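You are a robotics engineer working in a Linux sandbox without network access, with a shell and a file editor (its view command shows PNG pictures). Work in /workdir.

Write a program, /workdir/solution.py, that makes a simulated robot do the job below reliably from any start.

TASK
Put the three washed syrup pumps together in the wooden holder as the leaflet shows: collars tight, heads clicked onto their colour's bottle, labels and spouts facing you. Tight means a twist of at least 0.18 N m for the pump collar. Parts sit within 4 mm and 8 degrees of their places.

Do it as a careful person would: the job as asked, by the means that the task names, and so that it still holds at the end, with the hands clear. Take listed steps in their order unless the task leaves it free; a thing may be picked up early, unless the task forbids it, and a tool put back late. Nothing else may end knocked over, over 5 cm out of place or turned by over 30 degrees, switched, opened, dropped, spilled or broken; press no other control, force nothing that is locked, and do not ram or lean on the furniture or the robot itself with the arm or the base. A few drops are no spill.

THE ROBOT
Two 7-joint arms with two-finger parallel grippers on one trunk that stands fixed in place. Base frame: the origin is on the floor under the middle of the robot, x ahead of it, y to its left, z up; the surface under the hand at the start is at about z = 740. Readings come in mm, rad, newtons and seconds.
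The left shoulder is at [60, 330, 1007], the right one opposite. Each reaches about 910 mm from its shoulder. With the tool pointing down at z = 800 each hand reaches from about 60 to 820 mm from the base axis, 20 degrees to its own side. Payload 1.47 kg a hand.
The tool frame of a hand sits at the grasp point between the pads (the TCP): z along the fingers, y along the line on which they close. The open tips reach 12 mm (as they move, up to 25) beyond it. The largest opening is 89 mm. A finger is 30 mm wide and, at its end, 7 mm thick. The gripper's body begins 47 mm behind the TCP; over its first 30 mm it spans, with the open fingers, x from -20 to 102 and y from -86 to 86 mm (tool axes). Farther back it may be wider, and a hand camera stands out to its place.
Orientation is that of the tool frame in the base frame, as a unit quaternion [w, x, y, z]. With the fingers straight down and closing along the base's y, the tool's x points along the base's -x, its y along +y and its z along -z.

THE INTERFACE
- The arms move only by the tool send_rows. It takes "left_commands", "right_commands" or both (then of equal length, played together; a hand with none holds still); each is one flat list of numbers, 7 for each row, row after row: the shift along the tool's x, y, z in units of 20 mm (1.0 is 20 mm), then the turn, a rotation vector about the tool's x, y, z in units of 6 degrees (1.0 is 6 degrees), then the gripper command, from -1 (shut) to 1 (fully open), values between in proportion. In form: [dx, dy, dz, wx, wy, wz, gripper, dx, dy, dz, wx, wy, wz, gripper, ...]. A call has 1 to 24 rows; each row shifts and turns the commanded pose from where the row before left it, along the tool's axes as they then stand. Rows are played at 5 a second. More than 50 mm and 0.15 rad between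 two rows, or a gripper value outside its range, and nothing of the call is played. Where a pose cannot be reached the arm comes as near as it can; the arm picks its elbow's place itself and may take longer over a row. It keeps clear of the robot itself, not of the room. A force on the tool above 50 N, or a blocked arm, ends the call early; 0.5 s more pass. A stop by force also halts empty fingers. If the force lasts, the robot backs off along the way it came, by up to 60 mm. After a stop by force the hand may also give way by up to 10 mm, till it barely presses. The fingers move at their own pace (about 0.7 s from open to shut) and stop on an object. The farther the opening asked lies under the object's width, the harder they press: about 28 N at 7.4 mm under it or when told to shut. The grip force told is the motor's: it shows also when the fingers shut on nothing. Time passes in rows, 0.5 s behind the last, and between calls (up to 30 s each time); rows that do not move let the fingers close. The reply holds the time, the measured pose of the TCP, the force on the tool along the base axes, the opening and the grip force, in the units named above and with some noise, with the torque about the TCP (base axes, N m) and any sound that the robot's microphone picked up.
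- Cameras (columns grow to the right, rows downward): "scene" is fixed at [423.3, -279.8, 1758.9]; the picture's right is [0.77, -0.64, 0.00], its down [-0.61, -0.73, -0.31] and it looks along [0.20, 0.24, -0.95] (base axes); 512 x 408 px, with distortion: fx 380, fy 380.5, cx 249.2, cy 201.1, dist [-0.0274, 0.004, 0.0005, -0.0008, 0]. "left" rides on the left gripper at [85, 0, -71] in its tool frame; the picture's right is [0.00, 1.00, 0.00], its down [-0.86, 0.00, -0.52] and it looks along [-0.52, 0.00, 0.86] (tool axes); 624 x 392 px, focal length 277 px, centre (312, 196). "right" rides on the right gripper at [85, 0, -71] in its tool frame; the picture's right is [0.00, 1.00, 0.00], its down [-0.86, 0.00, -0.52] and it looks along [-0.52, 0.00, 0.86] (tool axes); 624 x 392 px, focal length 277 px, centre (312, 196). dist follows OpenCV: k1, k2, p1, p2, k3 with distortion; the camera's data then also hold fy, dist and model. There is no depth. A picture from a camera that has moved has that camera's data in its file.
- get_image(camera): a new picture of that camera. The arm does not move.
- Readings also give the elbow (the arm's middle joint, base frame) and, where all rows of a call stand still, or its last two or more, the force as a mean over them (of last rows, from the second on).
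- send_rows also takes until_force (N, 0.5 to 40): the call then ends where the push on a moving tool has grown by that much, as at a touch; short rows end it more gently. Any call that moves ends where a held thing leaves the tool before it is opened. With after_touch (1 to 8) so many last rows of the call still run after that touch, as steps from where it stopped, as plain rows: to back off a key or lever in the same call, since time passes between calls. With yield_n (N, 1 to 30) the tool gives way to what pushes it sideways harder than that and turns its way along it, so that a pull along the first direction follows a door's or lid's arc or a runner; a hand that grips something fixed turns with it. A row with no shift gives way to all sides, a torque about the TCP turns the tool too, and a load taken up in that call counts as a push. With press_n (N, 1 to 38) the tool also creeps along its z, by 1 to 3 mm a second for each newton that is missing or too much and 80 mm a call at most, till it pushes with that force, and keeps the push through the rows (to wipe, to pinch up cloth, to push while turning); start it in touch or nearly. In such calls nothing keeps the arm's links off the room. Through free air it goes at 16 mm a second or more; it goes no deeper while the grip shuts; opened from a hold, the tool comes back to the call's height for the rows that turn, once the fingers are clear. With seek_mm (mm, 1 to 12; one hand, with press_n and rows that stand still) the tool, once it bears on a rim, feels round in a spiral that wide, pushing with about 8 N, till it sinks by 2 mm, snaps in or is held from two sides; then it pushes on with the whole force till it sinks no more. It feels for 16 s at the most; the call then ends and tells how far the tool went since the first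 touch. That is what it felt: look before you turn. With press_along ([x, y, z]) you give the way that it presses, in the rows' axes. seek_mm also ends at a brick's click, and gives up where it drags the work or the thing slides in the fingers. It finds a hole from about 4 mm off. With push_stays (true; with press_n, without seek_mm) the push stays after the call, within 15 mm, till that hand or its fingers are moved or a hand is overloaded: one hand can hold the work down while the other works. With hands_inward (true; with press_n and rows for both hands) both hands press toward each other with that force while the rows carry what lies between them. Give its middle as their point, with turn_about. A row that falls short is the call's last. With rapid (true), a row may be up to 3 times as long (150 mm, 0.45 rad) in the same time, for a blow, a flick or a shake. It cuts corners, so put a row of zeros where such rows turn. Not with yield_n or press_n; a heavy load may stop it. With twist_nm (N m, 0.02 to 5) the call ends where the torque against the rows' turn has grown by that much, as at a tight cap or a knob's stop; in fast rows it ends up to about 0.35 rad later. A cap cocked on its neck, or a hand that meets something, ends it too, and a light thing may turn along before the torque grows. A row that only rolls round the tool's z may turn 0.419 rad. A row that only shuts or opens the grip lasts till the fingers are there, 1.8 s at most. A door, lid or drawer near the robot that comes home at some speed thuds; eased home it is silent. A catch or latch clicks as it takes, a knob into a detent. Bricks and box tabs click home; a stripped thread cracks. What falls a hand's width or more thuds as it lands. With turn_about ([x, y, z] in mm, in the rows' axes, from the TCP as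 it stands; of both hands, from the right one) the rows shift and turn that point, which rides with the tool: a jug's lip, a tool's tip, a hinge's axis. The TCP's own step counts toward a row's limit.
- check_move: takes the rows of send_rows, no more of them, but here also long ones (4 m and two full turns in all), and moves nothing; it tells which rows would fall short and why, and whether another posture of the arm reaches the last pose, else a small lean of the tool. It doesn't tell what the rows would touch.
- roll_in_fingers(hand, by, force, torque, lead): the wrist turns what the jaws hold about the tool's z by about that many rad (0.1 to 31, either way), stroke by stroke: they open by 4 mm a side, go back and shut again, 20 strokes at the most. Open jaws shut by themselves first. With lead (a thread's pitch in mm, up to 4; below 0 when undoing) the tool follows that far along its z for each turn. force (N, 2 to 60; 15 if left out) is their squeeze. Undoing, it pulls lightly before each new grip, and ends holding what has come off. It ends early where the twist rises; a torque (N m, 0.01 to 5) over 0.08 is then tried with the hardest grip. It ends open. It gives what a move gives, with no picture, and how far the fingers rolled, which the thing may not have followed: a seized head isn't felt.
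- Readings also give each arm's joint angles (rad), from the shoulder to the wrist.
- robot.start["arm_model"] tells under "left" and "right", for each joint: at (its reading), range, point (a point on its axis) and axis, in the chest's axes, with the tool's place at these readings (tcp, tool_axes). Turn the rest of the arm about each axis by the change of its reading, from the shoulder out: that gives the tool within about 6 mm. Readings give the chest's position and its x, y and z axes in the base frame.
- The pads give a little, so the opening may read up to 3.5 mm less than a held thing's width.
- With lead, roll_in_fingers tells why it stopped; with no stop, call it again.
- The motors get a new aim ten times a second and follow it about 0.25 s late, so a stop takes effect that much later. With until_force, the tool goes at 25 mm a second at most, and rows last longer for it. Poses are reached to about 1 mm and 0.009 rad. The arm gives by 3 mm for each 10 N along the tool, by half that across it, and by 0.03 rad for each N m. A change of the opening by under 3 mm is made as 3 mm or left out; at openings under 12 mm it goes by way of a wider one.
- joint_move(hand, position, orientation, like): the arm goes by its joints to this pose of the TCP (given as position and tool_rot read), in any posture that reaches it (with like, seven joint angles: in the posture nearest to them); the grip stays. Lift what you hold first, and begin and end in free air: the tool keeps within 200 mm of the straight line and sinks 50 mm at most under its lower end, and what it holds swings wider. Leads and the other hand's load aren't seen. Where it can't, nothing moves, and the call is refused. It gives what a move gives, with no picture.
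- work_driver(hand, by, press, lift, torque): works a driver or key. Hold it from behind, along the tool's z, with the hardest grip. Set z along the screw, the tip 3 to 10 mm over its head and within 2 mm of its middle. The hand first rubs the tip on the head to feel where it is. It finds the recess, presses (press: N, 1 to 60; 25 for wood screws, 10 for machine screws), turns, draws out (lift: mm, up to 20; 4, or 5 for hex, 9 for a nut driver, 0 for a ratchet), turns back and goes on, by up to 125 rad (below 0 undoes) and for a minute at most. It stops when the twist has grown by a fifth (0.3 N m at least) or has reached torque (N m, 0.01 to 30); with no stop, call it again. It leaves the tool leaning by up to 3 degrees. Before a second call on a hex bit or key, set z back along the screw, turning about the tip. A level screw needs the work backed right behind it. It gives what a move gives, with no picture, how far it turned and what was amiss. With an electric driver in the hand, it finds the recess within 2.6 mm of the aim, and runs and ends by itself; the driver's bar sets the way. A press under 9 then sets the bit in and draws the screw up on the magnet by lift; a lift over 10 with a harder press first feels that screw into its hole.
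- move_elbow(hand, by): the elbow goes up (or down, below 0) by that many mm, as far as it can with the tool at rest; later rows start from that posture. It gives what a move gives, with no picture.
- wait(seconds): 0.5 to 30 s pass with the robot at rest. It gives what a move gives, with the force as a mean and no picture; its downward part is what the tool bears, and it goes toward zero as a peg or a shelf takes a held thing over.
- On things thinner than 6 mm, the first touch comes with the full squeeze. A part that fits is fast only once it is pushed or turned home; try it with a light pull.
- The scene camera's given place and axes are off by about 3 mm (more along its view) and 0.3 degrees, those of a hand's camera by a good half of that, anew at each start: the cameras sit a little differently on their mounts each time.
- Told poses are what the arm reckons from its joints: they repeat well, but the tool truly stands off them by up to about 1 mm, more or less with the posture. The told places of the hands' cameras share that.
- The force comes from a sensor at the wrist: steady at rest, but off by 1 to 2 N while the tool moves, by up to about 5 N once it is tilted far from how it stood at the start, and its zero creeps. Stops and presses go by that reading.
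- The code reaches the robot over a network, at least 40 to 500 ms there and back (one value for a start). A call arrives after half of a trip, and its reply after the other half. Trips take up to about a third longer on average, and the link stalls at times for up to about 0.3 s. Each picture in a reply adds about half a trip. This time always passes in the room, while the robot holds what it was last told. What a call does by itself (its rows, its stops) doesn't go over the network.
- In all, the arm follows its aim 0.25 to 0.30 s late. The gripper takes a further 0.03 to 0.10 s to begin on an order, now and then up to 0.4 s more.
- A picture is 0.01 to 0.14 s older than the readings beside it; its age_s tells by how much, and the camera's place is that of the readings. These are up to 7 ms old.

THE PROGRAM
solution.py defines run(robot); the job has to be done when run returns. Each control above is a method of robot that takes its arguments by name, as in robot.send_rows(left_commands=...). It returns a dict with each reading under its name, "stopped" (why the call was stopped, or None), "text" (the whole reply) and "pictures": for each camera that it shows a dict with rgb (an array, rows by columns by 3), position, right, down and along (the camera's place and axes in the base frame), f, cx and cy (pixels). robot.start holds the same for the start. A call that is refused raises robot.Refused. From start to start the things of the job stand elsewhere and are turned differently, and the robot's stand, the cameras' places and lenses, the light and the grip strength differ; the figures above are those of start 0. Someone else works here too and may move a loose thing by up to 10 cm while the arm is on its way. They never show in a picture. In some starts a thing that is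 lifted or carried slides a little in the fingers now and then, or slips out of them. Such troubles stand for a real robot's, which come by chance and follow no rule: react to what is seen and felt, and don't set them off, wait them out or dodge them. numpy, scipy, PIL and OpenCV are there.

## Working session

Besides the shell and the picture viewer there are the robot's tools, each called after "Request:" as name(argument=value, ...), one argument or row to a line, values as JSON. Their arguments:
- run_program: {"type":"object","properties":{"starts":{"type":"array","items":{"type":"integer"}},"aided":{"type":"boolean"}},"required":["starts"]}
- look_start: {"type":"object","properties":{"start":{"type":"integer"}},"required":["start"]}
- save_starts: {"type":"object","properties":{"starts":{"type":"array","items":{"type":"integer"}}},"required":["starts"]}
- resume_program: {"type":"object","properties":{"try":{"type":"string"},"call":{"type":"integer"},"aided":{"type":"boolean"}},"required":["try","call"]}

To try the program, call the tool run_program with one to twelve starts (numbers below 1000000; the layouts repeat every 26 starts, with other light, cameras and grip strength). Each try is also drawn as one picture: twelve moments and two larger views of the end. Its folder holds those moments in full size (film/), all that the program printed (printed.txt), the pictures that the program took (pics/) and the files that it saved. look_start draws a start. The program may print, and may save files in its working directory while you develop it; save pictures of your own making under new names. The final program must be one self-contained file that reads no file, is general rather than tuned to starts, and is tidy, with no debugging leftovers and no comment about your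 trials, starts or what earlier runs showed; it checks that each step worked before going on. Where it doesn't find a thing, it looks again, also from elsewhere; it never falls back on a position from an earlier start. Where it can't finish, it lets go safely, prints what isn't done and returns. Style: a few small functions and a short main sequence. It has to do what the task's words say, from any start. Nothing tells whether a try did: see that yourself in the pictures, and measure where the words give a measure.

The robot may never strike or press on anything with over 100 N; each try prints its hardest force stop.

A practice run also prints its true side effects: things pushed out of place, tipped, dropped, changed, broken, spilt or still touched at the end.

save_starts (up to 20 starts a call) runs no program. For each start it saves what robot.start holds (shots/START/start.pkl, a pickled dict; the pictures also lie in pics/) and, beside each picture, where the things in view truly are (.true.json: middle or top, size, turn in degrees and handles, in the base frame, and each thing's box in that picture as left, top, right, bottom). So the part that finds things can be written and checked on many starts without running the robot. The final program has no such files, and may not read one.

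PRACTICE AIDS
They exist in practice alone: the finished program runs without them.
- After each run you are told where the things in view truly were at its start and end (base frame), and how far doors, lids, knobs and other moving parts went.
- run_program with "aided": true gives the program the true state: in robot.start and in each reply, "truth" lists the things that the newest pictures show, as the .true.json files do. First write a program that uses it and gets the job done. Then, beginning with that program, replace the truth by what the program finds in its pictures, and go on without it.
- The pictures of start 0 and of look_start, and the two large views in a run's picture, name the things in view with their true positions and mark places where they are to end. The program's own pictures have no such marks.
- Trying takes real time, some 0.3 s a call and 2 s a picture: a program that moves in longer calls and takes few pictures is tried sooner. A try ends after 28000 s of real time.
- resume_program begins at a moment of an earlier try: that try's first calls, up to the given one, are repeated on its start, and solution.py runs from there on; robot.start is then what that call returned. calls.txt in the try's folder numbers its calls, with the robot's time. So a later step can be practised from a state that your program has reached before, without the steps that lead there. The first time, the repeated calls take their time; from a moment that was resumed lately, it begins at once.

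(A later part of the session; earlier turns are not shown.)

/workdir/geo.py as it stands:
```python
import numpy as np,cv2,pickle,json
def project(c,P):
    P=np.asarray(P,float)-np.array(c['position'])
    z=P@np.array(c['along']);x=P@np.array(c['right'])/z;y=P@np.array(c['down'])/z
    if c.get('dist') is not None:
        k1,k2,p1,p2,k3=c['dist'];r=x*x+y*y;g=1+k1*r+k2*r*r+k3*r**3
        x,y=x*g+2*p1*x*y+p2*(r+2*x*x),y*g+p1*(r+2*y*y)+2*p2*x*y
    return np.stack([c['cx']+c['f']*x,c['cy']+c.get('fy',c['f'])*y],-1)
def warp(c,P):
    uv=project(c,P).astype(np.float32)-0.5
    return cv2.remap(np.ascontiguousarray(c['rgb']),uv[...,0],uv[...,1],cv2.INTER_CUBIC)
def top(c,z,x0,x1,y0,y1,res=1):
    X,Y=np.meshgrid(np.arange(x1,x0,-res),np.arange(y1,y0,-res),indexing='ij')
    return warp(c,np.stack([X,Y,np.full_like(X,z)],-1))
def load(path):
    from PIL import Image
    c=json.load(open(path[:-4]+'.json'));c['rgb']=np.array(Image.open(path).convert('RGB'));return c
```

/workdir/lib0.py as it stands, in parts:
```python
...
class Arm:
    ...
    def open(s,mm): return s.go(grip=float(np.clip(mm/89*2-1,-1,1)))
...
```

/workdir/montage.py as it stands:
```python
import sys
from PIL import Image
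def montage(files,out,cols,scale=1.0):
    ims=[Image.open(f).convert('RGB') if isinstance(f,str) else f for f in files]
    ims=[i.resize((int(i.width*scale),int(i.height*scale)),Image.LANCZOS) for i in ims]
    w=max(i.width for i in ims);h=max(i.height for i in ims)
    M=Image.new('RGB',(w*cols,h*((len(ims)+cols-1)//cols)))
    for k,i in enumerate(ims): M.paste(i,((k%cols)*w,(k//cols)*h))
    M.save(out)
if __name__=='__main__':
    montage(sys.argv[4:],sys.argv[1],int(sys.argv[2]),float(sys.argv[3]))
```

Request:
run_program(
  starts=[0],
)

```text
start 0: the program ran to its end; ended at 54 s after 39 calls; force stops 0; side effects: none; picture: runs/012_start0/film.png
truly, at the start (base frame, mm): vanilla pump bottle middle [654.0, -138.0, 803.0], turned 105.0 degrees; pump barrel middle [668.0, -249.0, 816.0], turned -54.0 degrees; pump piston middle [438.0, -284.0, 776.0], turned -96.0 degrees; cherry pump bottle middle [629.0, 150.0, 803.0], turned -42.0 degrees; pump barrel middle [698.0, -290.0, 816.0], turned -54.0 degrees; pump piston middle [432.0, -334.0, 776.0], turned -96.0 degrees; mint pump bottle middle [689.0, 259.0, 803.0], turned -112.0 degrees; pump barrel middle [727.0, -330.0, 816.0], turned -54.0 degrees; pump piston middle [427.0, -384.0, 776.0], turned -96.0 degrees; pump collar middle [689.0, 44.0, 753.0], turned 91.0 degrees; yellow pump head middle [706.0, -42.0, 752.0], turned -115.0 degrees; pump collar middle [464.0, -106.0, 753.0], turned 165.0 degrees; red pump head middle [510.0, 346.0, 752.0], turned -153.0 degrees; pump collar middle [620.0, 302.0, 753.0], turned -83.0 degrees; green pump head middle [749.0, 104.0, 752.0], turned 159.0 degrees; peg board middle [530.0, 180.0, 756.0], turned -90.0 degrees
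truly, at the end (base frame, mm): vanilla pump bottle middle [654.0, -138.0, 803.0], turned 105.0 degrees; pump barrel middle [668.0, -249.0, 816.0], turned -54.0 degrees; pump piston middle [438.0, -284.0, 776.0], turned -96.0 degrees; cherry pump bottle middle [629.0, 150.0, 803.0], turned -42.0 degrees; pump barrel middle [698.0, -290.0, 816.0], turned -54.0 degrees; pump piston middle [432.0, -334.0, 776.0], turned -96.0 degrees; mint pump bottle middle [689.0, 259.0, 803.0], turned -112.0 degrees; pump barrel middle [727.0, -330.0, 816.0], turned -54.0 degrees; pump piston middle [427.0, -384.0, 776.0], turned -96.0 degrees; pump collar middle [689.0, 44.0, 753.0], turned 91.0 degrees; yellow pump head middle [706.0, -42.0, 752.0], turned -115.0 degrees; pump collar middle [464.0, -106.0, 753.0], turned 165.0 degrees; red pump head middle [510.0, 346.0, 752.0], turned -153.0 degrees; pump collar middle [620.0, 302.0, 753.0], turned -83.0 degrees; green pump head middle [749.0, 104.0, 752.0], turned 159.0 degrees; peg board middle [530.0, 180.0, 756.0], turned -90.0 degrees
30.3, 949.6] err [ 0.2 -0.3 -0.4] [-0.16  0.    0.08] F [0.0, 0.0, -0.2] T [0.0, 0.0, 0.0] open 88.8 0.1
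{'stopped': None, 'text': 'right hand would fall short: row 3 (row 3: the arm is stretched; short by 12.0 mm and 0.0 rad; no clear posture reaches the last pose from here; it does with the tool turned by [0.0, -0.262, 0.0] rad about the base axes)', 'right hand would fall short': 'row 3 (row 3: the arm is stretched; short by 12.0 mm and 0.0 rad; no clear posture reaches the last pose from here; it does with the tool turned by [0.0, -0.262, 0.0] rad about the base axes)', 'pictures': {}}
{'stopped': None, 'text': 'right hand would fall short: row 4 (row 4: the arm is stretched; short by 53.0 mm and 0.07 rad; no clear posture reaches the last pose from here)', 'right hand would fall short': 'row 4 (row 4: the arm is stretched; short by 53.0 mm and 0.07 rad; no clear posture reaches the last pose from here)', 'pictures': {}}
SHORT 50.0 [933.0, -522.4, 951.2] err [-47.    7.6   1.2] [0.04 0.06 0.25] F [-0.1, -0.2, -0.7] T [-0.01, -0.09, 0.02] open 88.8 0.1 right hand out of reach, approached as far as the arm can: row 10 (row 10: the arm is stretched; short by 5.0 mm and 0.0 rad)
ight_joint angles: [-0.208, 1.365, -0.047, 0.384, 0.091, 0.435, -0.051]
right_elbow: [351.2, -394.0, 1016.3]
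right hand out of reach, approached as far as the arm can: row 10 (row 10: the arm is stretched; short by 5.0 mm and 0.0 rad)
right joints allow a turn about the tool's z of: [3.142, -2.967]
chest position: [-0.1, -0.1, 1006.8]
chest axes: [[1.0, 0.0, 0.0], [0.0, 1.0, 0.0], [0.0, 0.0, 1.0]]
left_position: [400.1, -34.5, 1116.3]
left_tool_rot: [0.349, 0.617, 0.615, -0.346]
left_wrist_force: [0.0, -0.1, -0.5]
left_torque: [-0.05, 0.0, 0.0]
left_opening: 88.8
left_gripper_force: 0.1
left_joint angles: [1.253, -0.4, -0.597, 2.285, 0.922, 0.724, 1.614]
left_elbow: [64.9, 410.0, 1294.0]
right_position: [933.0, -522.4, 951.2]
right_tool_rot: [0.047, 0.883, -0.091, 0.459]
right_wrist_force: [-0.1, -0.2, -0.7]
right_torque: [-0.01, -0.09, 0.02]
right_opening: 88.8
right_gripper_force: 0.1
right_joint angles: [-0.208, 1.365, -0.047, 0.384, 0.091, 0.435, -0.051]
right_elbow: [351.2, -394.0, 1016.3]
right hand out of reach, approached as far as the arm can: row 10 (row 10: the arm is stretched; short by 5.0 mm and 0.0 rad)
right joints allow a turn about the tool's z of: [3.142, -2.967]
chest position: [-0.1, -0.1, 1006.8]
chest axes: [[1.0, 0.0, 0.0], [0.0, 1.0, 0.0], [0.0, 0.0, 1.0]]
```

```bash
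cd /workdir; python3 - <<'E'
from geo import *
import glob
from PIL import Image,ImageDraw
from montage import montage
fs=[f for f in sorted(glob.glob('runs/012_start0/pics/*left.png')) if '000_' not in f]
ims=[]
for f in fs[:3]:
    c=load(f);Z,X=np.meshgrid(np.arange(1290,910,-0.5),np.arange(550,250,-0.5),indexing='ij')
    im=Image.fromarray(np.clip((warp(c,np.stack([X,np.full_like(X,-330),Z],-1))/255.)**0.6*255,0,255).astype(np.uint8));d=ImageDraw.Draw(im)
    for k in range(-140,141,20):
        d.line([(150-k)*2,0,(150-k)*2,760],fill=(0,255,255) if k%100==0 else (0,120,120));d.text(((150-k)*2+2,745),str(k),fill=(255,255,0))
    for k in range(-40,340,20):
        d.line([0,(340-k)*2,600,(340-k)*2],fill=(0,255,255) if k%100==0 else (0,120,120));d.text((2,(340-k)*2),str(k),fill=(255,255,0))
    ims.append(im)
montage(ims,'v/a.png',3)
E
```

```text
(no output)
```

View /workdir/v/a.png

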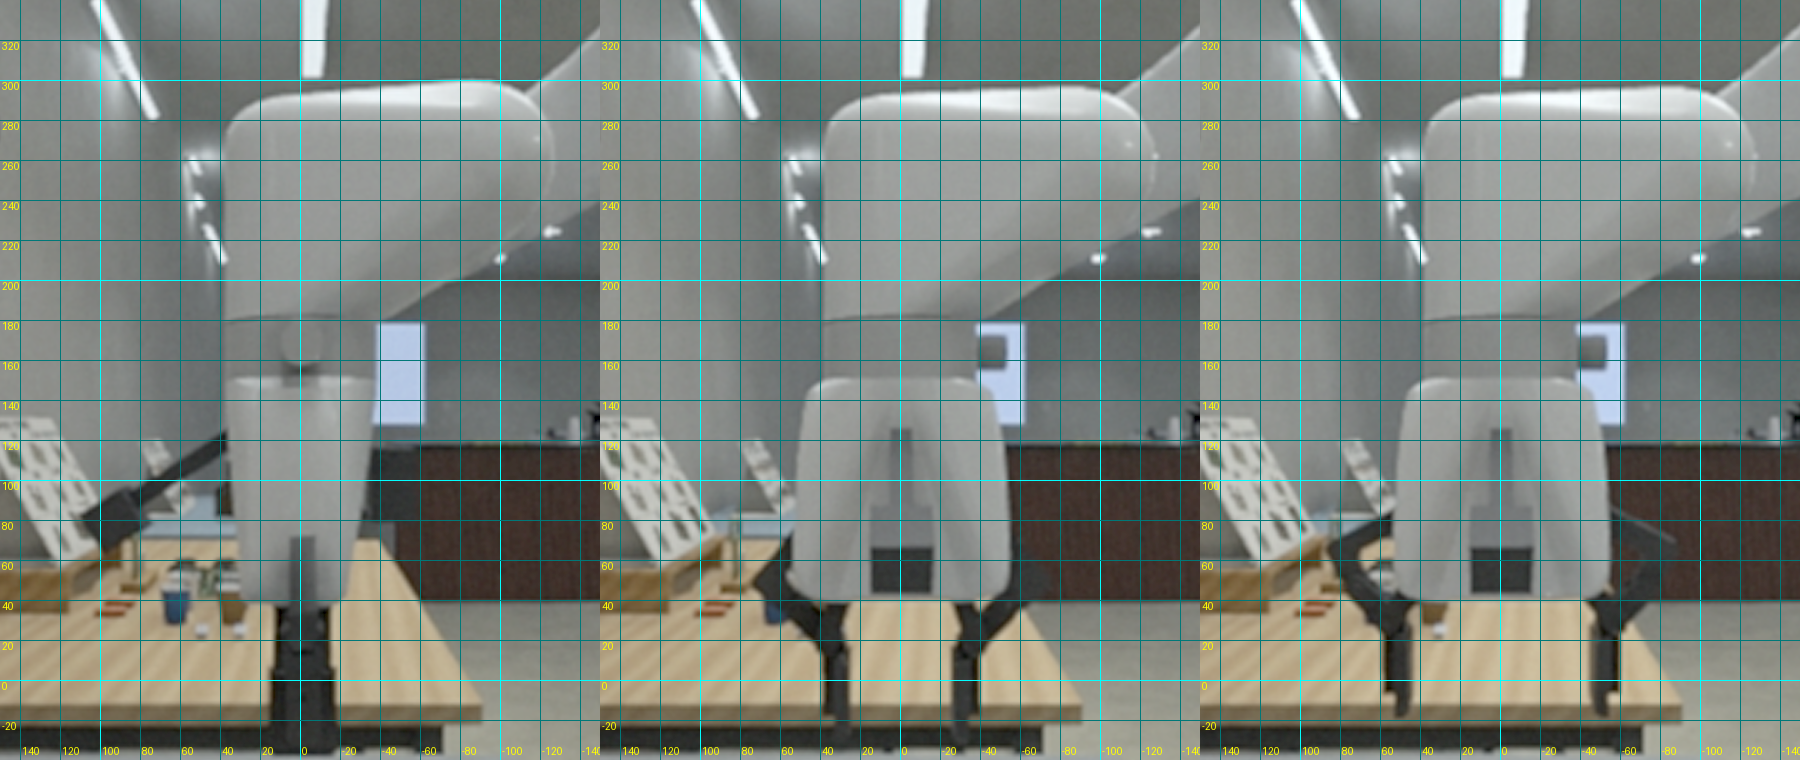

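```bash
cd /workdir; mkdir -p src; cat > src/a_head.py <<'E'
"""Puts three syrup pumps together in their wooden holder, in the order of the leaflet.

The right hand does all the fitting, with a fresh close look before each grip and each fit. A part that it can't
take from straight above is first carried to a free spot by whichever hand reaches it.
Lengths are in mm and angles in degrees. A part's frame has its origin at the foot of its axis, z up along the
axis and x toward the label or spout.
"""
from dataclasses import dataclass, field
from itertools import product

import cv2
import numpy as np
from scipy.spatial.transform import Rotation

TABLE = 740.0
HOLDER_TOP = TABLE + 34
POCKET_PITCH = 90.0
COLOURS = ('yellow', 'red', 'green')  # from left to right, as the leaflet shows them
HEIGHT = {'bottle': 126, 'barrel': 125, 'piston': 64, 'collar': 27, 'head': 24}
SEAT = {'bottle': TABLE + 4, 'barrel': TABLE + 14, 'piston': TABLE + 109, 'collar': TABLE + 114.5, 'head': TABLE + 161}
SHOULDER = {'left': np.array([60, 330, 1007.0]), 'right': np.array([60, -330, 1007.0])}
WIDE = 89.0
UP = np.array([0, 0, 1.0])


class Trouble(Exception):
    """A step did not work out; it may be tried again."""


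# ---------------------------------------------------------------- frames

def frame(position=(0, 0, 0), yaw=0.0, pitch=0.0, roll=0.0):
    """A 4 x 4 pose, turned about z, then about its own y, then about its own x."""
    pose = np.eye(4)
    pose[:3, :3] = Rotation.from_euler('ZYX', [yaw, pitch, roll], degrees=True).as_matrix()
    pose[:3, 3] = position
    return pose


def tool_frame(position, yaw, lean=0.0, roll=0.0):
    """A tool pose with the camera toward yaw and the fingers down, swung toward yaw by lean."""
    pose = np.eye(4)
    pose[:3, :3] = Rotation.from_euler('ZXY', [yaw, roll, -lean], degrees=True).as_matrix() * [1, -1, -1]
    pose[:3, 3] = position
    return pose


def tool_angles(pose):
    """The yaw, lean and roll of tool_frame."""
    yaw, roll, pitch = Rotation.from_matrix(pose[:3, :3] * [1, -1, -1]).as_euler('ZXY', degrees=True)
    return np.array([yaw, -pitch, roll])


def shifted(pose, by):
    pose = pose.copy()
    pose[:3, 3] += by
    return pose


def at_height(pose, z):
    return shifted(pose, UP * (z - pose[2, 3]))


def apply(pose, points):
    return np.asarray(points, float) @ pose[:3, :3].T + pose[:3, 3]


def wrap(angle):
    return (angle + 180) % 360 - 180


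def yaw_of(pose):
    return np.degrees(np.arctan2(pose[1, 0], pose[0, 0]))


def tilt_of(pose):
    return np.degrees(np.arccos(np.clip(pose[2, 2], -1, 1)))


def gap(pose, other):
    """The level distance between two poses."""
    return np.hypot(*(pose[:2, 3] - other[:2, 3]))


def outward(side, position):
    """The direction in which a point lies from a shoulder."""
    return np.degrees(np.arctan2(position[1] - SHOULDER[side][1], position[0] - SHOULDER[side][0]))


@dataclass(eq=False)
class Thing:
    kind: str
    pose: np.ndarray
    colour: str = None
    score: float = 0.0

E
cat > src/c_room.py <<'E'

# ---------------------------------------------------------------- clearance and reach

# Upright blocks that cover each thing: middle x and y, half length, half width, corner radius, top.
BLOCKS = {
    'bottle': [(0, 0, 25, 25, 6, 103), (0, 0, 14, 14, 14, 126)],
    'barrel': [(0, 0, 14, 14, 14, 125)],
    'piston': [(0, 0, 6, 6, 6, 64)],
    'collar': [(0, 0, 18, 18, 18, 27)],
    'head': [(0, 0, 14, 14, 14, 24), (30, 0, 20, 4, 4, 21)],
    'holder': [(0, 0, 38, 134, 0, 34)],
    'stand': [(0, 0, 86, 26, 0, 130), (0, 0, 86, 41, 0, 4)],
    'rack': [(0, 0, 80, 25, 0, 24)],
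    'board': [(0, 0, 85, 25, 0, 12)] + [(x, 0, 5, 5, 5, 32) for x in (-58, 0, 58)],
    'leaflet': [(125, 0, 125, 232, 0, 100)] + [(172 + 12 * k, 0, 150 - 12 * k, 216, 0, 140 + 40 * k) for k in range(8)],
}


def blocks_of(things):
    """Rows of x, y, yaw (rad), half length, half width, corner radius, top."""
    rows = [(0, 0, 0, 2000, 2000, 0, TABLE)]
    for thing in things:
        for x, y, *size, top in BLOCKS[thing.kind]:
            middle = apply(thing.pose, (x, y, top))
            rows.append((*middle[:2], np.radians(yaw_of(thing.pose)), *size, middle[2]))
    return np.array(rows)


def distances(points, blocks):
    """From each point to each block; below 0 inside."""
    x, y, yaw, length, width, corner, top = blocks.T
    dx, dy = points[:, :1] - x, points[:, 1:2] - y
    u = np.abs(dx * np.cos(yaw) + dy * np.sin(yaw)) - length + corner
    v = np.abs(dy * np.cos(yaw) - dx * np.sin(yaw)) - width + corner
    beside = np.hypot(np.maximum(u, 0), np.maximum(v, 0)) + np.minimum(np.maximum(u, v), 0) - corner
    above = points[:, 2:] - top
    return np.hypot(np.maximum(beside, 0), np.maximum(above, 0)) + np.minimum(np.maximum(beside, above), 0)


def tip_reach(opening):
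    """How far the fingertips stand beyond the TCP; they swing forward as they close."""
    return np.sqrt(55 ** 2 - (opening / 2 - 9) ** 2) - 30


def finger_balls(opening):
    """Balls (x, y, z, radius) in the tool frame that cover the fingers."""
    y, tip = opening / 2, tip_reach(opening)
    one = [(x, y + 3.5, tip - 4, 4) for x in (-11, -4, 4, 11)]
    one += [(x, y + 6.5, tip - back, 7) for x in (-9, 0, 9) for back in (15, 27, 39)]
    one += [(0, y + 9 + 27 * k, (tip - 48) * (1 - k) - 58 * k, 10) for k in (0, 0.33, 0.67, 1)]
    return np.array([(x, s * y, z, r) for x, y, z, r in one for s in (-1, 1)])


BODY_BALLS = np.array(
    [(x, y, -57, 11) for x in (-11, 11) for y in (-44, -22, 0, 22, 44)]
    + [(0, y, -80, 27) for y in (-30, 0, 30)] + [(0, y, z, 36) for y in (-18, 18) for z in (-110, -135)]
    + [(0, 0, z, 42) for z in (-170, -210, -255)] + [(93, 0, -80, 25), (66, 0, -105, 10)])


def wrist_of(side, pose):
    """Where the wrist joint stands, and the direction from the tool's axis to it."""
    along, behind = pose[:3, 2], pose[:3, 3] - 247 * pose[:3, 2]
    inward = (SHOULDER[side] - behind) * [1, 1, 0]
    inward -= along * (inward @ along)
    inward /= np.linalg.norm(inward)
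    return behind + 76 * inward, inward


def reach_left(side, pose):
    """How much farther the arm could stretch; below 0 where the pose is out of its reach."""
    wrist, inward = wrist_of(side, pose)
    span = np.linalg.norm(wrist - SHOULDER[side])
    if pose[:3, 0] @ inward > np.cos(np.radians(14)) or span < 190:
        return -1.0
    return 646 - span


def clearance(side, pose, opening, blocks, own=None):
    """The least room round the hand and wrist. The fingers may come close to what they stand over or are to grip."""
    fingers = finger_balls(opening)
    points = apply(pose, fingers[:, :3])
    beside = blocks[blocks[:, 6] > np.min(points[:, 2] - fingers[:, 3])]
    room = np.min(distances(points, beside) - fingers[:, 3:], initial=99)
    wrist, inward = wrist_of(side, pose)
    across = np.cross(inward, pose[:3, 2])
    points = np.vstack([apply(pose, BODY_BALLS[:, :3]), wrist + 45 * across, wrist - 45 * across])
    radii = np.append(BODY_BALLS[:, 3], [52, 52])
    blocks = blocks if own is None else np.vstack([blocks, own])
    return min(room, np.min(distances(points, blocks) - radii[:, None]))


# ---------------------------------------------------------------- choosing a grip

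@dataclass
class Grip:
    """A way to hold a part: the tool's pose in the part's frame, and the width between the pads."""
    side: str
    offset: np.ndarray
    width: float
    opening: float
    cost: float = 0.0


def grip_offset(point, yaw, lean, width):
    """The tool pose whose pads reach down to the given point, with the upright line over it well between them."""
    pose = tool_frame((0, 0, 0), yaw, lean)
    corner = apply(pose, (-11 * np.sign(lean + 1e-6), 0, tip_reach(width) - 4)) - 4 * UP
    inset = np.sign(lean + 1e-6) * np.interp(abs(lean), [0, 40, 60], [11, 0, -3])
    return shifted(pose, point - corner - inset * frame(yaw=yaw)[:3, 0])


def holds_on(kind, for_fitting):
    """Where the pads may go on an upright part: lowest point, width, yaws in the part's frame, and a cost."""
    around = np.arange(0, 360, 15)
    if kind == 'bottle':
        body = [((0, 0, 68), 50, (0, 90, 180, 270), 0)]
        return body if for_fitting else body + [((0, 0, 108), 28, around, 6)]
    if kind == 'head':
        disc = [((0, 0, 4), 28, (0, 180), 0), ((0, 0, 4), 28, (-14, 14, 166, 194), 2), ((0, 0, 4), 28, (-26, 26, 154, 206), 6)]
        return disc if for_fitting else disc + [((18, 0, 3), 64, (-90, 90), 25)]
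    return [{'barrel': ((0, 0, 117), 27, around, 0), 'piston': ((0, 0, 34), 10, around, 0), 'collar': ((0, 0, 4), 35.5, around, 0)}[kind]]


def travel_height(things):
    return max([TABLE + 139] + [t.pose[2, 3] + HEIGHT[t.kind] for t in things if t.kind in HEIGHT]) + 18


def pose_cost(side, part_pose, grip, blocks, own, lifted_to):
    """How awkward it is to hold a part there and lift it straight up; None where that can't be done."""
    pose = part_pose @ grip.offset
    high = shifted(pose, UP * (lifted_to - part_pose[2, 3]))
    stretch = min(reach_left(side, pose), reach_left(side, high))
    yaw, lean, _ = tool_angles(pose)
    askew = abs(wrap(yaw - outward(side, pose[:3, 3])))
    if stretch < 0 or (lean > 25 and askew > 110 - lean):
        return None
    room = clearance(side, pose, grip.opening, blocks, own)
    if room < 2:
        return None
    return 2 * max(0, 16 - room) + 0.3 * max(0, 30 - stretch) + 0.03 * askew + 0.15 * max(0, askew - 140)


def grips_for(thing, others, sides, leans, for_fitting):
    """The grips with which a part can be lifted from where it stands, the best first."""
    blocks, own, top = blocks_of(others), blocks_of([thing])[1:], travel_height(others)
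    grips = []
    for side, lean, (point, width, yaws, cost) in product(sides, leans, holds_on(thing.kind, for_fitting)):
        for yaw, (spare, narrow) in product(yaws, ((20, 0), (11, 8))):
            grip = Grip(side, grip_offset(point, yaw, lean, width), width, min(width + spare, WIDE))
            awkward = pose_cost(side, thing.pose, grip, blocks, own, top)
            if awkward is not None:
                grip.cost = awkward + cost + narrow + 0.3 * abs(lean)
                grips.append(grip)
    return sorted(grips, key=lambda grip: grip.cost)
E
cat > build.sh <<'E'
#!/bin/bash
cd /workdir; cat src/*.py > core.py
E
chmod +x build.sh; ./build.sh
cat > truthlay.py <<'E'
import json,numpy as np,cv2,os
from core import Thing,frame,apply
import geo
def to_thing(t):
    n=t['name'];c=np.array(t['centre'],float);z0=t['foot_top_z'][0]
    kind={'peg board':'board','drying stand':'stand','piston holder':'rack'}.get(n,n.split()[-1])
    col={'vanilla':'yellow','cherry':'red','mint':'green','yellow':'yellow','red':'red','green':'green'}.get(n.split()[0])
    if kind in('board','stand','rack'): return Thing(kind,frame([c[0],c[1],740],t['yaw']))
    if kind not in('bottle','barrel','piston','collar','head'): return None
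    P=frame(c,t['yaw']-90,0,180 if t['tilt']>170 else 0)
    if kind=='head' and 2<t['tilt']<10: P=frame(c,t['yaw']-90,-t['tilt'])
    P[:3,3]=apply(P,(-18 if kind=='head' else 0,0,-t['size'][2]/2))
    th=Thing(kind,P,col);th.tilt=t['tilt'];return th
def holder_of(s):
    if os.path.exists('/workdir/holders.json'): return json.load(open('/workdir/holders.json'))[str(s%26)]
    best={}
    for cam in ('scene','right','left'):
        c=geo.load(f'/workdir/shots/{s}/pics/000_{cam}.png')
        for x in (450,500,550,600,650):
            for y in range(-400,101,50):
                X,Y=np.meshgrid(np.arange(-50,51,2.),np.arange(-150,151,2.),indexing='ij')
                im=geo.warp(c,np.stack([X+x,Y+y,0*X+774],-1)).astype(float)
                m=(abs(X)<38)&(abs(Y)<134)&~((abs(X)<26)&(abs((Y+45)%90-45)<26))
                f=(im[...,0]-im[...,2]>40)&(im[...,1]>0.6*im[...,0])
                best[x,y]=best.get((x,y),0)+f[m].mean()-f[~m].mean()
    return max(best,key=best.get)
def layout(s):
    s%=26;T=[]
    for d in [s]+[k for k in range(s+26,400,26) if os.path.exists(f'/workdir/shots/{k}')]:
        for cam in ('scene','right','left'):
            for t in json.load(open(f'/workdir/shots/{d}/pics/000_{cam}.true.json'))['things']:
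                th=to_thing(t)
                if th and not any(o.kind==th.kind and np.linalg.norm(o.pose[:2,3]-th.pose[:2,3])<10 for o in T): T.append(th)
    for k,sub in (('stand','barrel'),('rack','piston')):
        if not any(t.kind==k for t in T):
            P=np.array([t.pose[:2,3] for t in T if t.kind==sub]);d=P[0]-P[-1]
            T.append(Thing(k,frame([*P.mean(0),740],np.degrees(np.arctan2(d[1],d[0])))))
    x,y=holder_of(s)
    T+=[Thing('holder',frame([x,y,740])),Thing('leaflet',frame([x+255,y,740]))]
    return T
if __name__=='__main__':
    H={s:holder_of(s) for s in range(26)};json.dump(H,open('holders.json','w'));print(H)
E
python3 truthlay.py
cat > t_plan.py <<'E'
from core import *
from truthlay import layout
import time
for s in range(26):
    T=layout(s);H=[t for t in T if t.kind=='holder'][0];out=[]
    if not any(t.kind=='board' for t in T): out.append('NOBOARD')
    for kind in HEIGHT:
        for i,t in enumerate([t for t in T if t.kind==kind]):
            O=[o for o in T if o is not t]
            if tilt_of(t.pose)>90: out.append('FLIP')
            else:
                g=grips_for(t,O,['right'],(-10,0,10,20,30) if kind in('barrel','piston') else (0,),True);tag='d'
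                if not g or g[0].cost>25: g=grips_for(t,O,['left','right'],(-20,-10,0,10,20,30,40,50,60),False);tag='R'
                if not g: out.append(f'!!!{kind}{t.pose[:2,3]}')
                elif g[0].cost>22 or (tag=='R' and kind in('barrel','piston')):
                    a=tool_angles(t.pose@g[0].offset);out.append(f'{kind}:{tag}{g[0].side[0]} az{a[0]:.0f} l{a[1]:.0f} w{g[0].width} c{g[0].cost:.0f}')
                else: out.append(tag)
            t.pose=shifted(at_height(H.pose,SEAT[kind]),(0,90-90*i,0))@frame(yaw=180)
    print(s,' '.join(out))
E
time python3 t_plan.py
```

```text
{0: (550, -100), 1: (550, -150), 2: (550, -200), 3: (550, -200), 4: (600, -50), 5: (550, -200), 6: (600, -50), 7: (550, -100), 8: (550, -50), 9: (550, -150), 10: (600, -200), 11: (600, -250), 12: (550, -200), 13: (550, -200), 14: (550, -100), 15: (550, -200), 16: (550, -200), 17: (600, -200), 18: (550, -200), 19: (550, -200), 20: (550, -50), 21: (550, -250), 22: (550, -200), 23: (600, -200), 24: (550, -50), 25: (550, -300)}
0 d R R d d d d d d R d R R R R
1 R d R d d d d d d d R R R head:Rl az-46 l30 w28 c28 R
2 R R d d d d d d d d d d d R head:Rl az-49 l40 w28 c42
3 NOBOARD R R R d d d d d d d R R d d R
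4 d R d d d d d d d R R R d head:Rl az-3 l-10 w64 c32 R
5 d R d d d d d d d R d R d R R
6 NOBOARD d R R d d d d d d R R R d R R
7 R R d d d d d d d R collar:Rr az-42 l20 w35.5 c43 d R d R
8 R R R d d d d d d collar:Rr az20 l-0 w35.5 c26 R R R R head:Rl az-1 l50 w64 c58
9 d R R d d d d d d R d R head:Rl az-170 l-0 w28 c46 head:Rr az21 l-16 w28 c26 d
10 d R d d d d d d d R R d head:dr az16 l-0 w28 c24 d d
11 d d R d d d d d d R R R d d d
12 NOBOARD R d d d d d d d d R R R d R R
13 R R d d d d d d d d d d R R R
14 d R d d d d d d d R R R d head:Rr az49 l-0 w64 c29 head:Rl az-79 l40 w28 c28
15 R R R d d d d d d d d d d R d
16 R d d d d d d d d R d d d R R
17 NOBOARD bottle:Rl az-10 l50 w28 c24 R R d d d d d d collar:Rr az-64 l10 w35.5 c31 R R d R d
18 R R R d d d d d d d d d R head:Rl az-13 l-0 w64 c25 !!!head[490.74315473 -78.27342684]
19 R d d d d d d d d R d R d d head:Rl az-10 l-0 w28 c28
20 NOBOARD d R d d d d d d d R d R R R R
21 NOBOARD R R R d d d d d d d R R d d d
22 R R R d d d d d d d R d FLIP d head:Rr az66 l-0 w64 c26
23 R R R d d d d d d d d R !!!head[ 829.43456192 -126.6692893 ] R !!!head[ 528.0385276  -133.69728947]
24 R R R d d d d d d R d R d R R
25 bottle:Rl az-15 l60 w28 c29 d d d d d d d d R d d d d d
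real	0m59.293s
user	0m59.353s
sys	0m0.067s
```

```bash
cd /workdir; ls; cat src/a_head.py; cat src/c_room.py; cat build.sh
```

```text
__pycache__
build.sh
core.py
geo.py
holders.json
lib0.py
montage.py
pics
runs
shots
solution.py
src
start0
t_plan.py
tab.py
truthlay.py
v
"""Puts three syrup pumps together in their wooden holder, in the order of the leaflet.

The right hand does all the fitting, with a fresh close look before each grip and each fit. A part that it can't
take from straight above is first carried to a free spot by whichever hand reaches it.
Lengths are in mm and angles in degrees. A part's frame has its origin at the foot of its axis, z up along the
axis and x toward the label or spout.
"""
from dataclasses import dataclass, field
from itertools import product

import cv2
import numpy as np
from scipy.spatial.transform import Rotation

TABLE = 740.0
HOLDER_TOP = TABLE + 34
POCKET_PITCH = 90.0
COLOURS = ('yellow', 'red', 'green')  # from left to right, as the leaflet shows them
HEIGHT = {'bottle': 126, 'barrel': 125, 'piston': 64, 'collar': 27, 'head': 24}
SEAT = {'bottle': TABLE + 4, 'barrel': TABLE + 14, 'piston': TABLE + 109, 'collar': TABLE + 114.5, 'head': TABLE + 161}
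SHOULDER = {'left': np.array([60, 330, 1007.0]), 'right': np.array([60, -330, 1007.0])}
WIDE = 89.0
UP = np.array([0, 0, 1.0])


class Trouble(Exception):
    """A step did not work out; it may be tried again."""


# ---------------------------------------------------------------- frames

def frame(position=(0, 0, 0), yaw=0.0, pitch=0.0, roll=0.0):
    """A 4 x 4 pose, turned about z, then about its own y, then about its own x."""
    pose = np.eye(4)
    pose[:3, :3] = Rotation.from_euler('ZYX', [yaw, pitch, roll], degrees=True).as_matrix()
    pose[:3, 3] = position
    return pose


def tool_frame(position, yaw, lean=0.0, roll=0.0):
    """A tool pose with the camera toward yaw and the fingers down, swung toward yaw by lean."""
    pose = np.eye(4)
    pose[:3, :3] = Rotation.from_euler('ZXY', [yaw, roll, -lean], degrees=True).as_matrix() * [1, -1, -1]
    pose[:3, 3] = position
    return pose


def tool_angles(pose):
    """The yaw, lean and roll of tool_frame."""
    yaw, roll, pitch = Rotation.from_matrix(pose[:3, :3] * [1, -1, -1]).as_euler('ZXY', degrees=True)
    return np.array([yaw, -pitch, roll])


def shifted(pose, by):
    pose = pose.copy()
    pose[:3, 3] += by
    return pose


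def at_height(pose, z):
    return shifted(pose, UP * (z - pose[2, 3]))


def apply(pose, points):
    return np.asarray(points, float) @ pose[:3, :3].T + pose[:3, 3]


def wrap(angle):
    return (angle + 180) % 360 - 180


def yaw_of(pose):
    return np.degrees(np.arctan2(pose[1, 0], pose[0, 0]))


def tilt_of(pose):
    return np.degrees(np.arccos(np.clip(pose[2, 2], -1, 1)))


def gap(pose, other):
    """The level distance between two poses."""
    return np.hypot(*(pose[:2, 3] - other[:2, 3]))


def outward(side, position):
    """The direction in which a point lies from a shoulder."""
    return np.degrees(np.arctan2(position[1] - SHOULDER[side][1], position[0] - SHOULDER[side][0]))


@dataclass(eq=False)
class Thing:
    kind: str
    pose: np.ndarray
    colour: str = None
    score: float = 0.0


# ---------------------------------------------------------------- clearance and reach

# Upright blocks that cover each thing: middle x and y, half length, half width, corner radius, top.
BLOCKS = {
    'bottle': [(0, 0, 25, 25, 6, 103), (0, 0, 14, 14, 14, 126)],
    'barrel': [(0, 0, 14, 14, 14, 125)],
    'piston': [(0, 0, 6, 6, 6, 64)],
    'collar': [(0, 0, 18, 18, 18, 27)],
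    'head': [(0, 0, 14, 14, 14, 24), (30, 0, 20, 4, 4, 21)],
    'holder': [(0, 0, 38, 134, 0, 34)],
    'stand': [(0, 0, 86, 26, 0, 130), (0, 0, 86, 41, 0, 4)],
    'rack': [(0, 0, 80, 25, 0, 24)],
    'board': [(0, 0, 85, 25, 0, 12)] + [(x, 0, 5, 5, 5, 32) for x in (-58, 0, 58)],
    'leaflet': [(125, 0, 125, 232, 0, 100)] + [(172 + 12 * k, 0, 150 - 12 * k, 216, 0, 140 + 40 * k) for k in range(8)],
}


def blocks_of(things):
    """Rows of x, y, yaw (rad), half length, half width, corner radius, top."""
    rows = [(0, 0, 0, 2000, 2000, 0, TABLE)]
    for thing in things:
        for x, y, *size, top in BLOCKS[thing.kind]:
            middle = apply(thing.pose, (x, y, top))
            rows.append((*middle[:2], np.radians(yaw_of(thing.pose)), *size, middle[2]))
    return np.array(rows)


def distances(points, blocks):
    """From each point to each block; below 0 inside."""
    x, y, yaw, length, width, corner, top = blocks.T
    dx, dy = points[:, :1] - x, points[:, 1:2] - y
    u = np.abs(dx * np.cos(yaw) + dy * np.sin(yaw)) - length + corner
    v = np.abs(dy * np.cos(yaw) - dx * np.sin(yaw)) - width + corner
    beside = np.hypot(np.maximum(u, 0), np.maximum(v, 0)) + np.minimum(np.maximum(u, v), 0) - corner
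    above = points[:, 2:] - top
    return np.hypot(np.maximum(beside, 0), np.maximum(above, 0)) + np.minimum(np.maximum(beside, above), 0)


def tip_reach(opening):
    """How far the fingertips stand beyond the TCP; they swing forward as they close."""
    return np.sqrt(55 ** 2 - (opening / 2 - 9) ** 2) - 30


def finger_balls(opening):
    """Balls (x, y, z, radius) in the tool frame that cover the fingers."""
    y, tip = opening / 2, tip_reach(opening)
    one = [(x, y + 3.5, tip - 4, 4) for x in (-11, -4, 4, 11)]
    one += [(x, y + 6.5, tip - back, 7) for x in (-9, 0, 9) for back in (15, 27, 39)]
    one += [(0, y + 9 + 27 * k, (tip - 48) * (1 - k) - 58 * k, 10) for k in (0, 0.33, 0.67, 1)]
    return np.array([(x, s * y, z, r) for x, y, z, r in one for s in (-1, 1)])


BODY_BALLS = np.array(
    [(x, y, -57, 11) for x in (-11, 11) for y in (-44, -22, 0, 22, 44)]
    + [(0, y, -80, 27) for y in (-30, 0, 30)] + [(0, y, z, 36) for y in (-18, 18) for z in (-110, -135)]
    + [(0, 0, z, 42) for z in (-170, -210, -255)] + [(93, 0, -80, 25), (66, 0, -105, 10)])


def wrist_of(side, pose):
    """Where the wrist joint stands, and the direction from the tool's axis to it."""
    along, behind = pose[:3, 2], pose[:3, 3] - 247 * pose[:3, 2]
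    inward = (SHOULDER[side] - behind) * [1, 1, 0]
    inward -= along * (inward @ along)
    inward /= np.linalg.norm(inward)
    return behind + 76 * inward, inward


def reach_left(side, pose):
    """How much farther the arm could stretch; below 0 where the pose is out of its reach."""
    wrist, inward = wrist_of(side, pose)
    span = np.linalg.norm(wrist - SHOULDER[side])
    if pose[:3, 0] @ inward > np.cos(np.radians(14)) or span < 190:
        return -1.0
    return 646 - span


def clearance(side, pose, opening, blocks, own=None):
    """The least room round the hand and wrist. The fingers may come close to what they stand over or are to grip."""
    fingers = finger_balls(opening)
    points = apply(pose, fingers[:, :3])
    beside = blocks[blocks[:, 6] > np.min(points[:, 2] - fingers[:, 3])]
    room = np.min(distances(points, beside) - fingers[:, 3:], initial=99)
    wrist, inward = wrist_of(side, pose)
    across = np.cross(inward, pose[:3, 2])
    points = np.vstack([apply(pose, BODY_BALLS[:, :3]), wrist + 45 * across, wrist - 45 * across])
    radii = np.append(BODY_BALLS[:, 3], [52, 52])
    blocks = blocks if own is None else np.vstack([blocks, own])
    return min(room, np.min(distances(points, blocks) - radii[:, None]))


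# ---------------------------------------------------------------- choosing a grip

@dataclass
class Grip:
    """A way to hold a part: the tool's pose in the part's frame, and the width between the pads."""
    side: str
    offset: np.ndarray
    width: float
    opening: float
    cost: float = 0.0


def grip_offset(point, yaw, lean, width):
    """The tool pose whose pads reach down to the given point, with the upright line over it well between them."""
    pose = tool_frame((0, 0, 0), yaw, lean)
    corner = apply(pose, (-11 * np.sign(lean + 1e-6), 0, tip_reach(width) - 4)) - 4 * UP
    inset = np.sign(lean + 1e-6) * np.interp(abs(lean), [0, 40, 60], [11, 0, -3])
    return shifted(pose, point - corner - inset * frame(yaw=yaw)[:3, 0])


def holds_on(kind, for_fitting):
    """Where the pads may go on an upright part: lowest point, width, yaws in the part's frame, and a cost."""
    around = np.arange(0, 360, 15)
    if kind == 'bottle':
        body = [((0, 0, 68), 50, (0, 90, 180, 270), 0)]
        return body if for_fitting else body + [((0, 0, 108), 28, around, 6)]
    if kind == 'head':
        disc = [((0, 0, 4), 28, (0, 180), 0), ((0, 0, 4), 28, (-14, 14, 166, 194), 2), ((0, 0, 4), 28, (-26, 26, 154, 206), 6)]
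        return disc if for_fitting else disc + [((18, 0, 3), 64, (-90, 90), 25)]
    return [{'barrel': ((0, 0, 117), 27, around, 0), 'piston': ((0, 0, 34), 10, around, 0), 'collar': ((0, 0, 4), 35.5, around, 0)}[kind]]


def travel_height(things):
    return max([TABLE + 139] + [t.pose[2, 3] + HEIGHT[t.kind] for t in things if t.kind in HEIGHT]) + 18


def pose_cost(side, part_pose, grip, blocks, own, lifted_to):
    """How awkward it is to hold a part there and lift it straight up; None where that can't be done."""
    pose = part_pose @ grip.offset
    high = shifted(pose, UP * (lifted_to - part_pose[2, 3]))
    stretch = min(reach_left(side, pose), reach_left(side, high))
    yaw, lean, _ = tool_angles(pose)
    askew = abs(wrap(yaw - outward(side, pose[:3, 3])))
    if stretch < 0 or (lean > 25 and askew > 110 - lean):
        return None
    room = clearance(side, pose, grip.opening, blocks, own)
    if room < 2:
        return None
    return 2 * max(0, 16 - room) + 0.3 * max(0, 30 - stretch) + 0.03 * askew + 0.15 * max(0, askew - 140)


def grips_for(thing, others, sides, leans, for_fitting):
    """The grips with which a part can be lifted from where it stands, the best first."""
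    blocks, own, top = blocks_of(others), blocks_of([thing])[1:], travel_height(others)
    grips = []
    for side, lean, (point, width, yaws, cost) in product(sides, leans, holds_on(thing.kind, for_fitting)):
        for yaw, (spare, narrow) in product(yaws, ((20, 0), (11, 8))):
            grip = Grip(side, grip_offset(point, yaw, lean, width), width, min(width + spare, WIDE))
            awkward = pose_cost(side, thing.pose, grip, blocks, own, top)
            if awkward is not None:
                grip.cost = awkward + cost + narrow + 0.3 * abs(lean)
                grips.append(grip)
    return sorted(grips, key=lambda grip: grip.cost)
#!/bin/bash
cd /workdir; cat src/*.py > core.py
```

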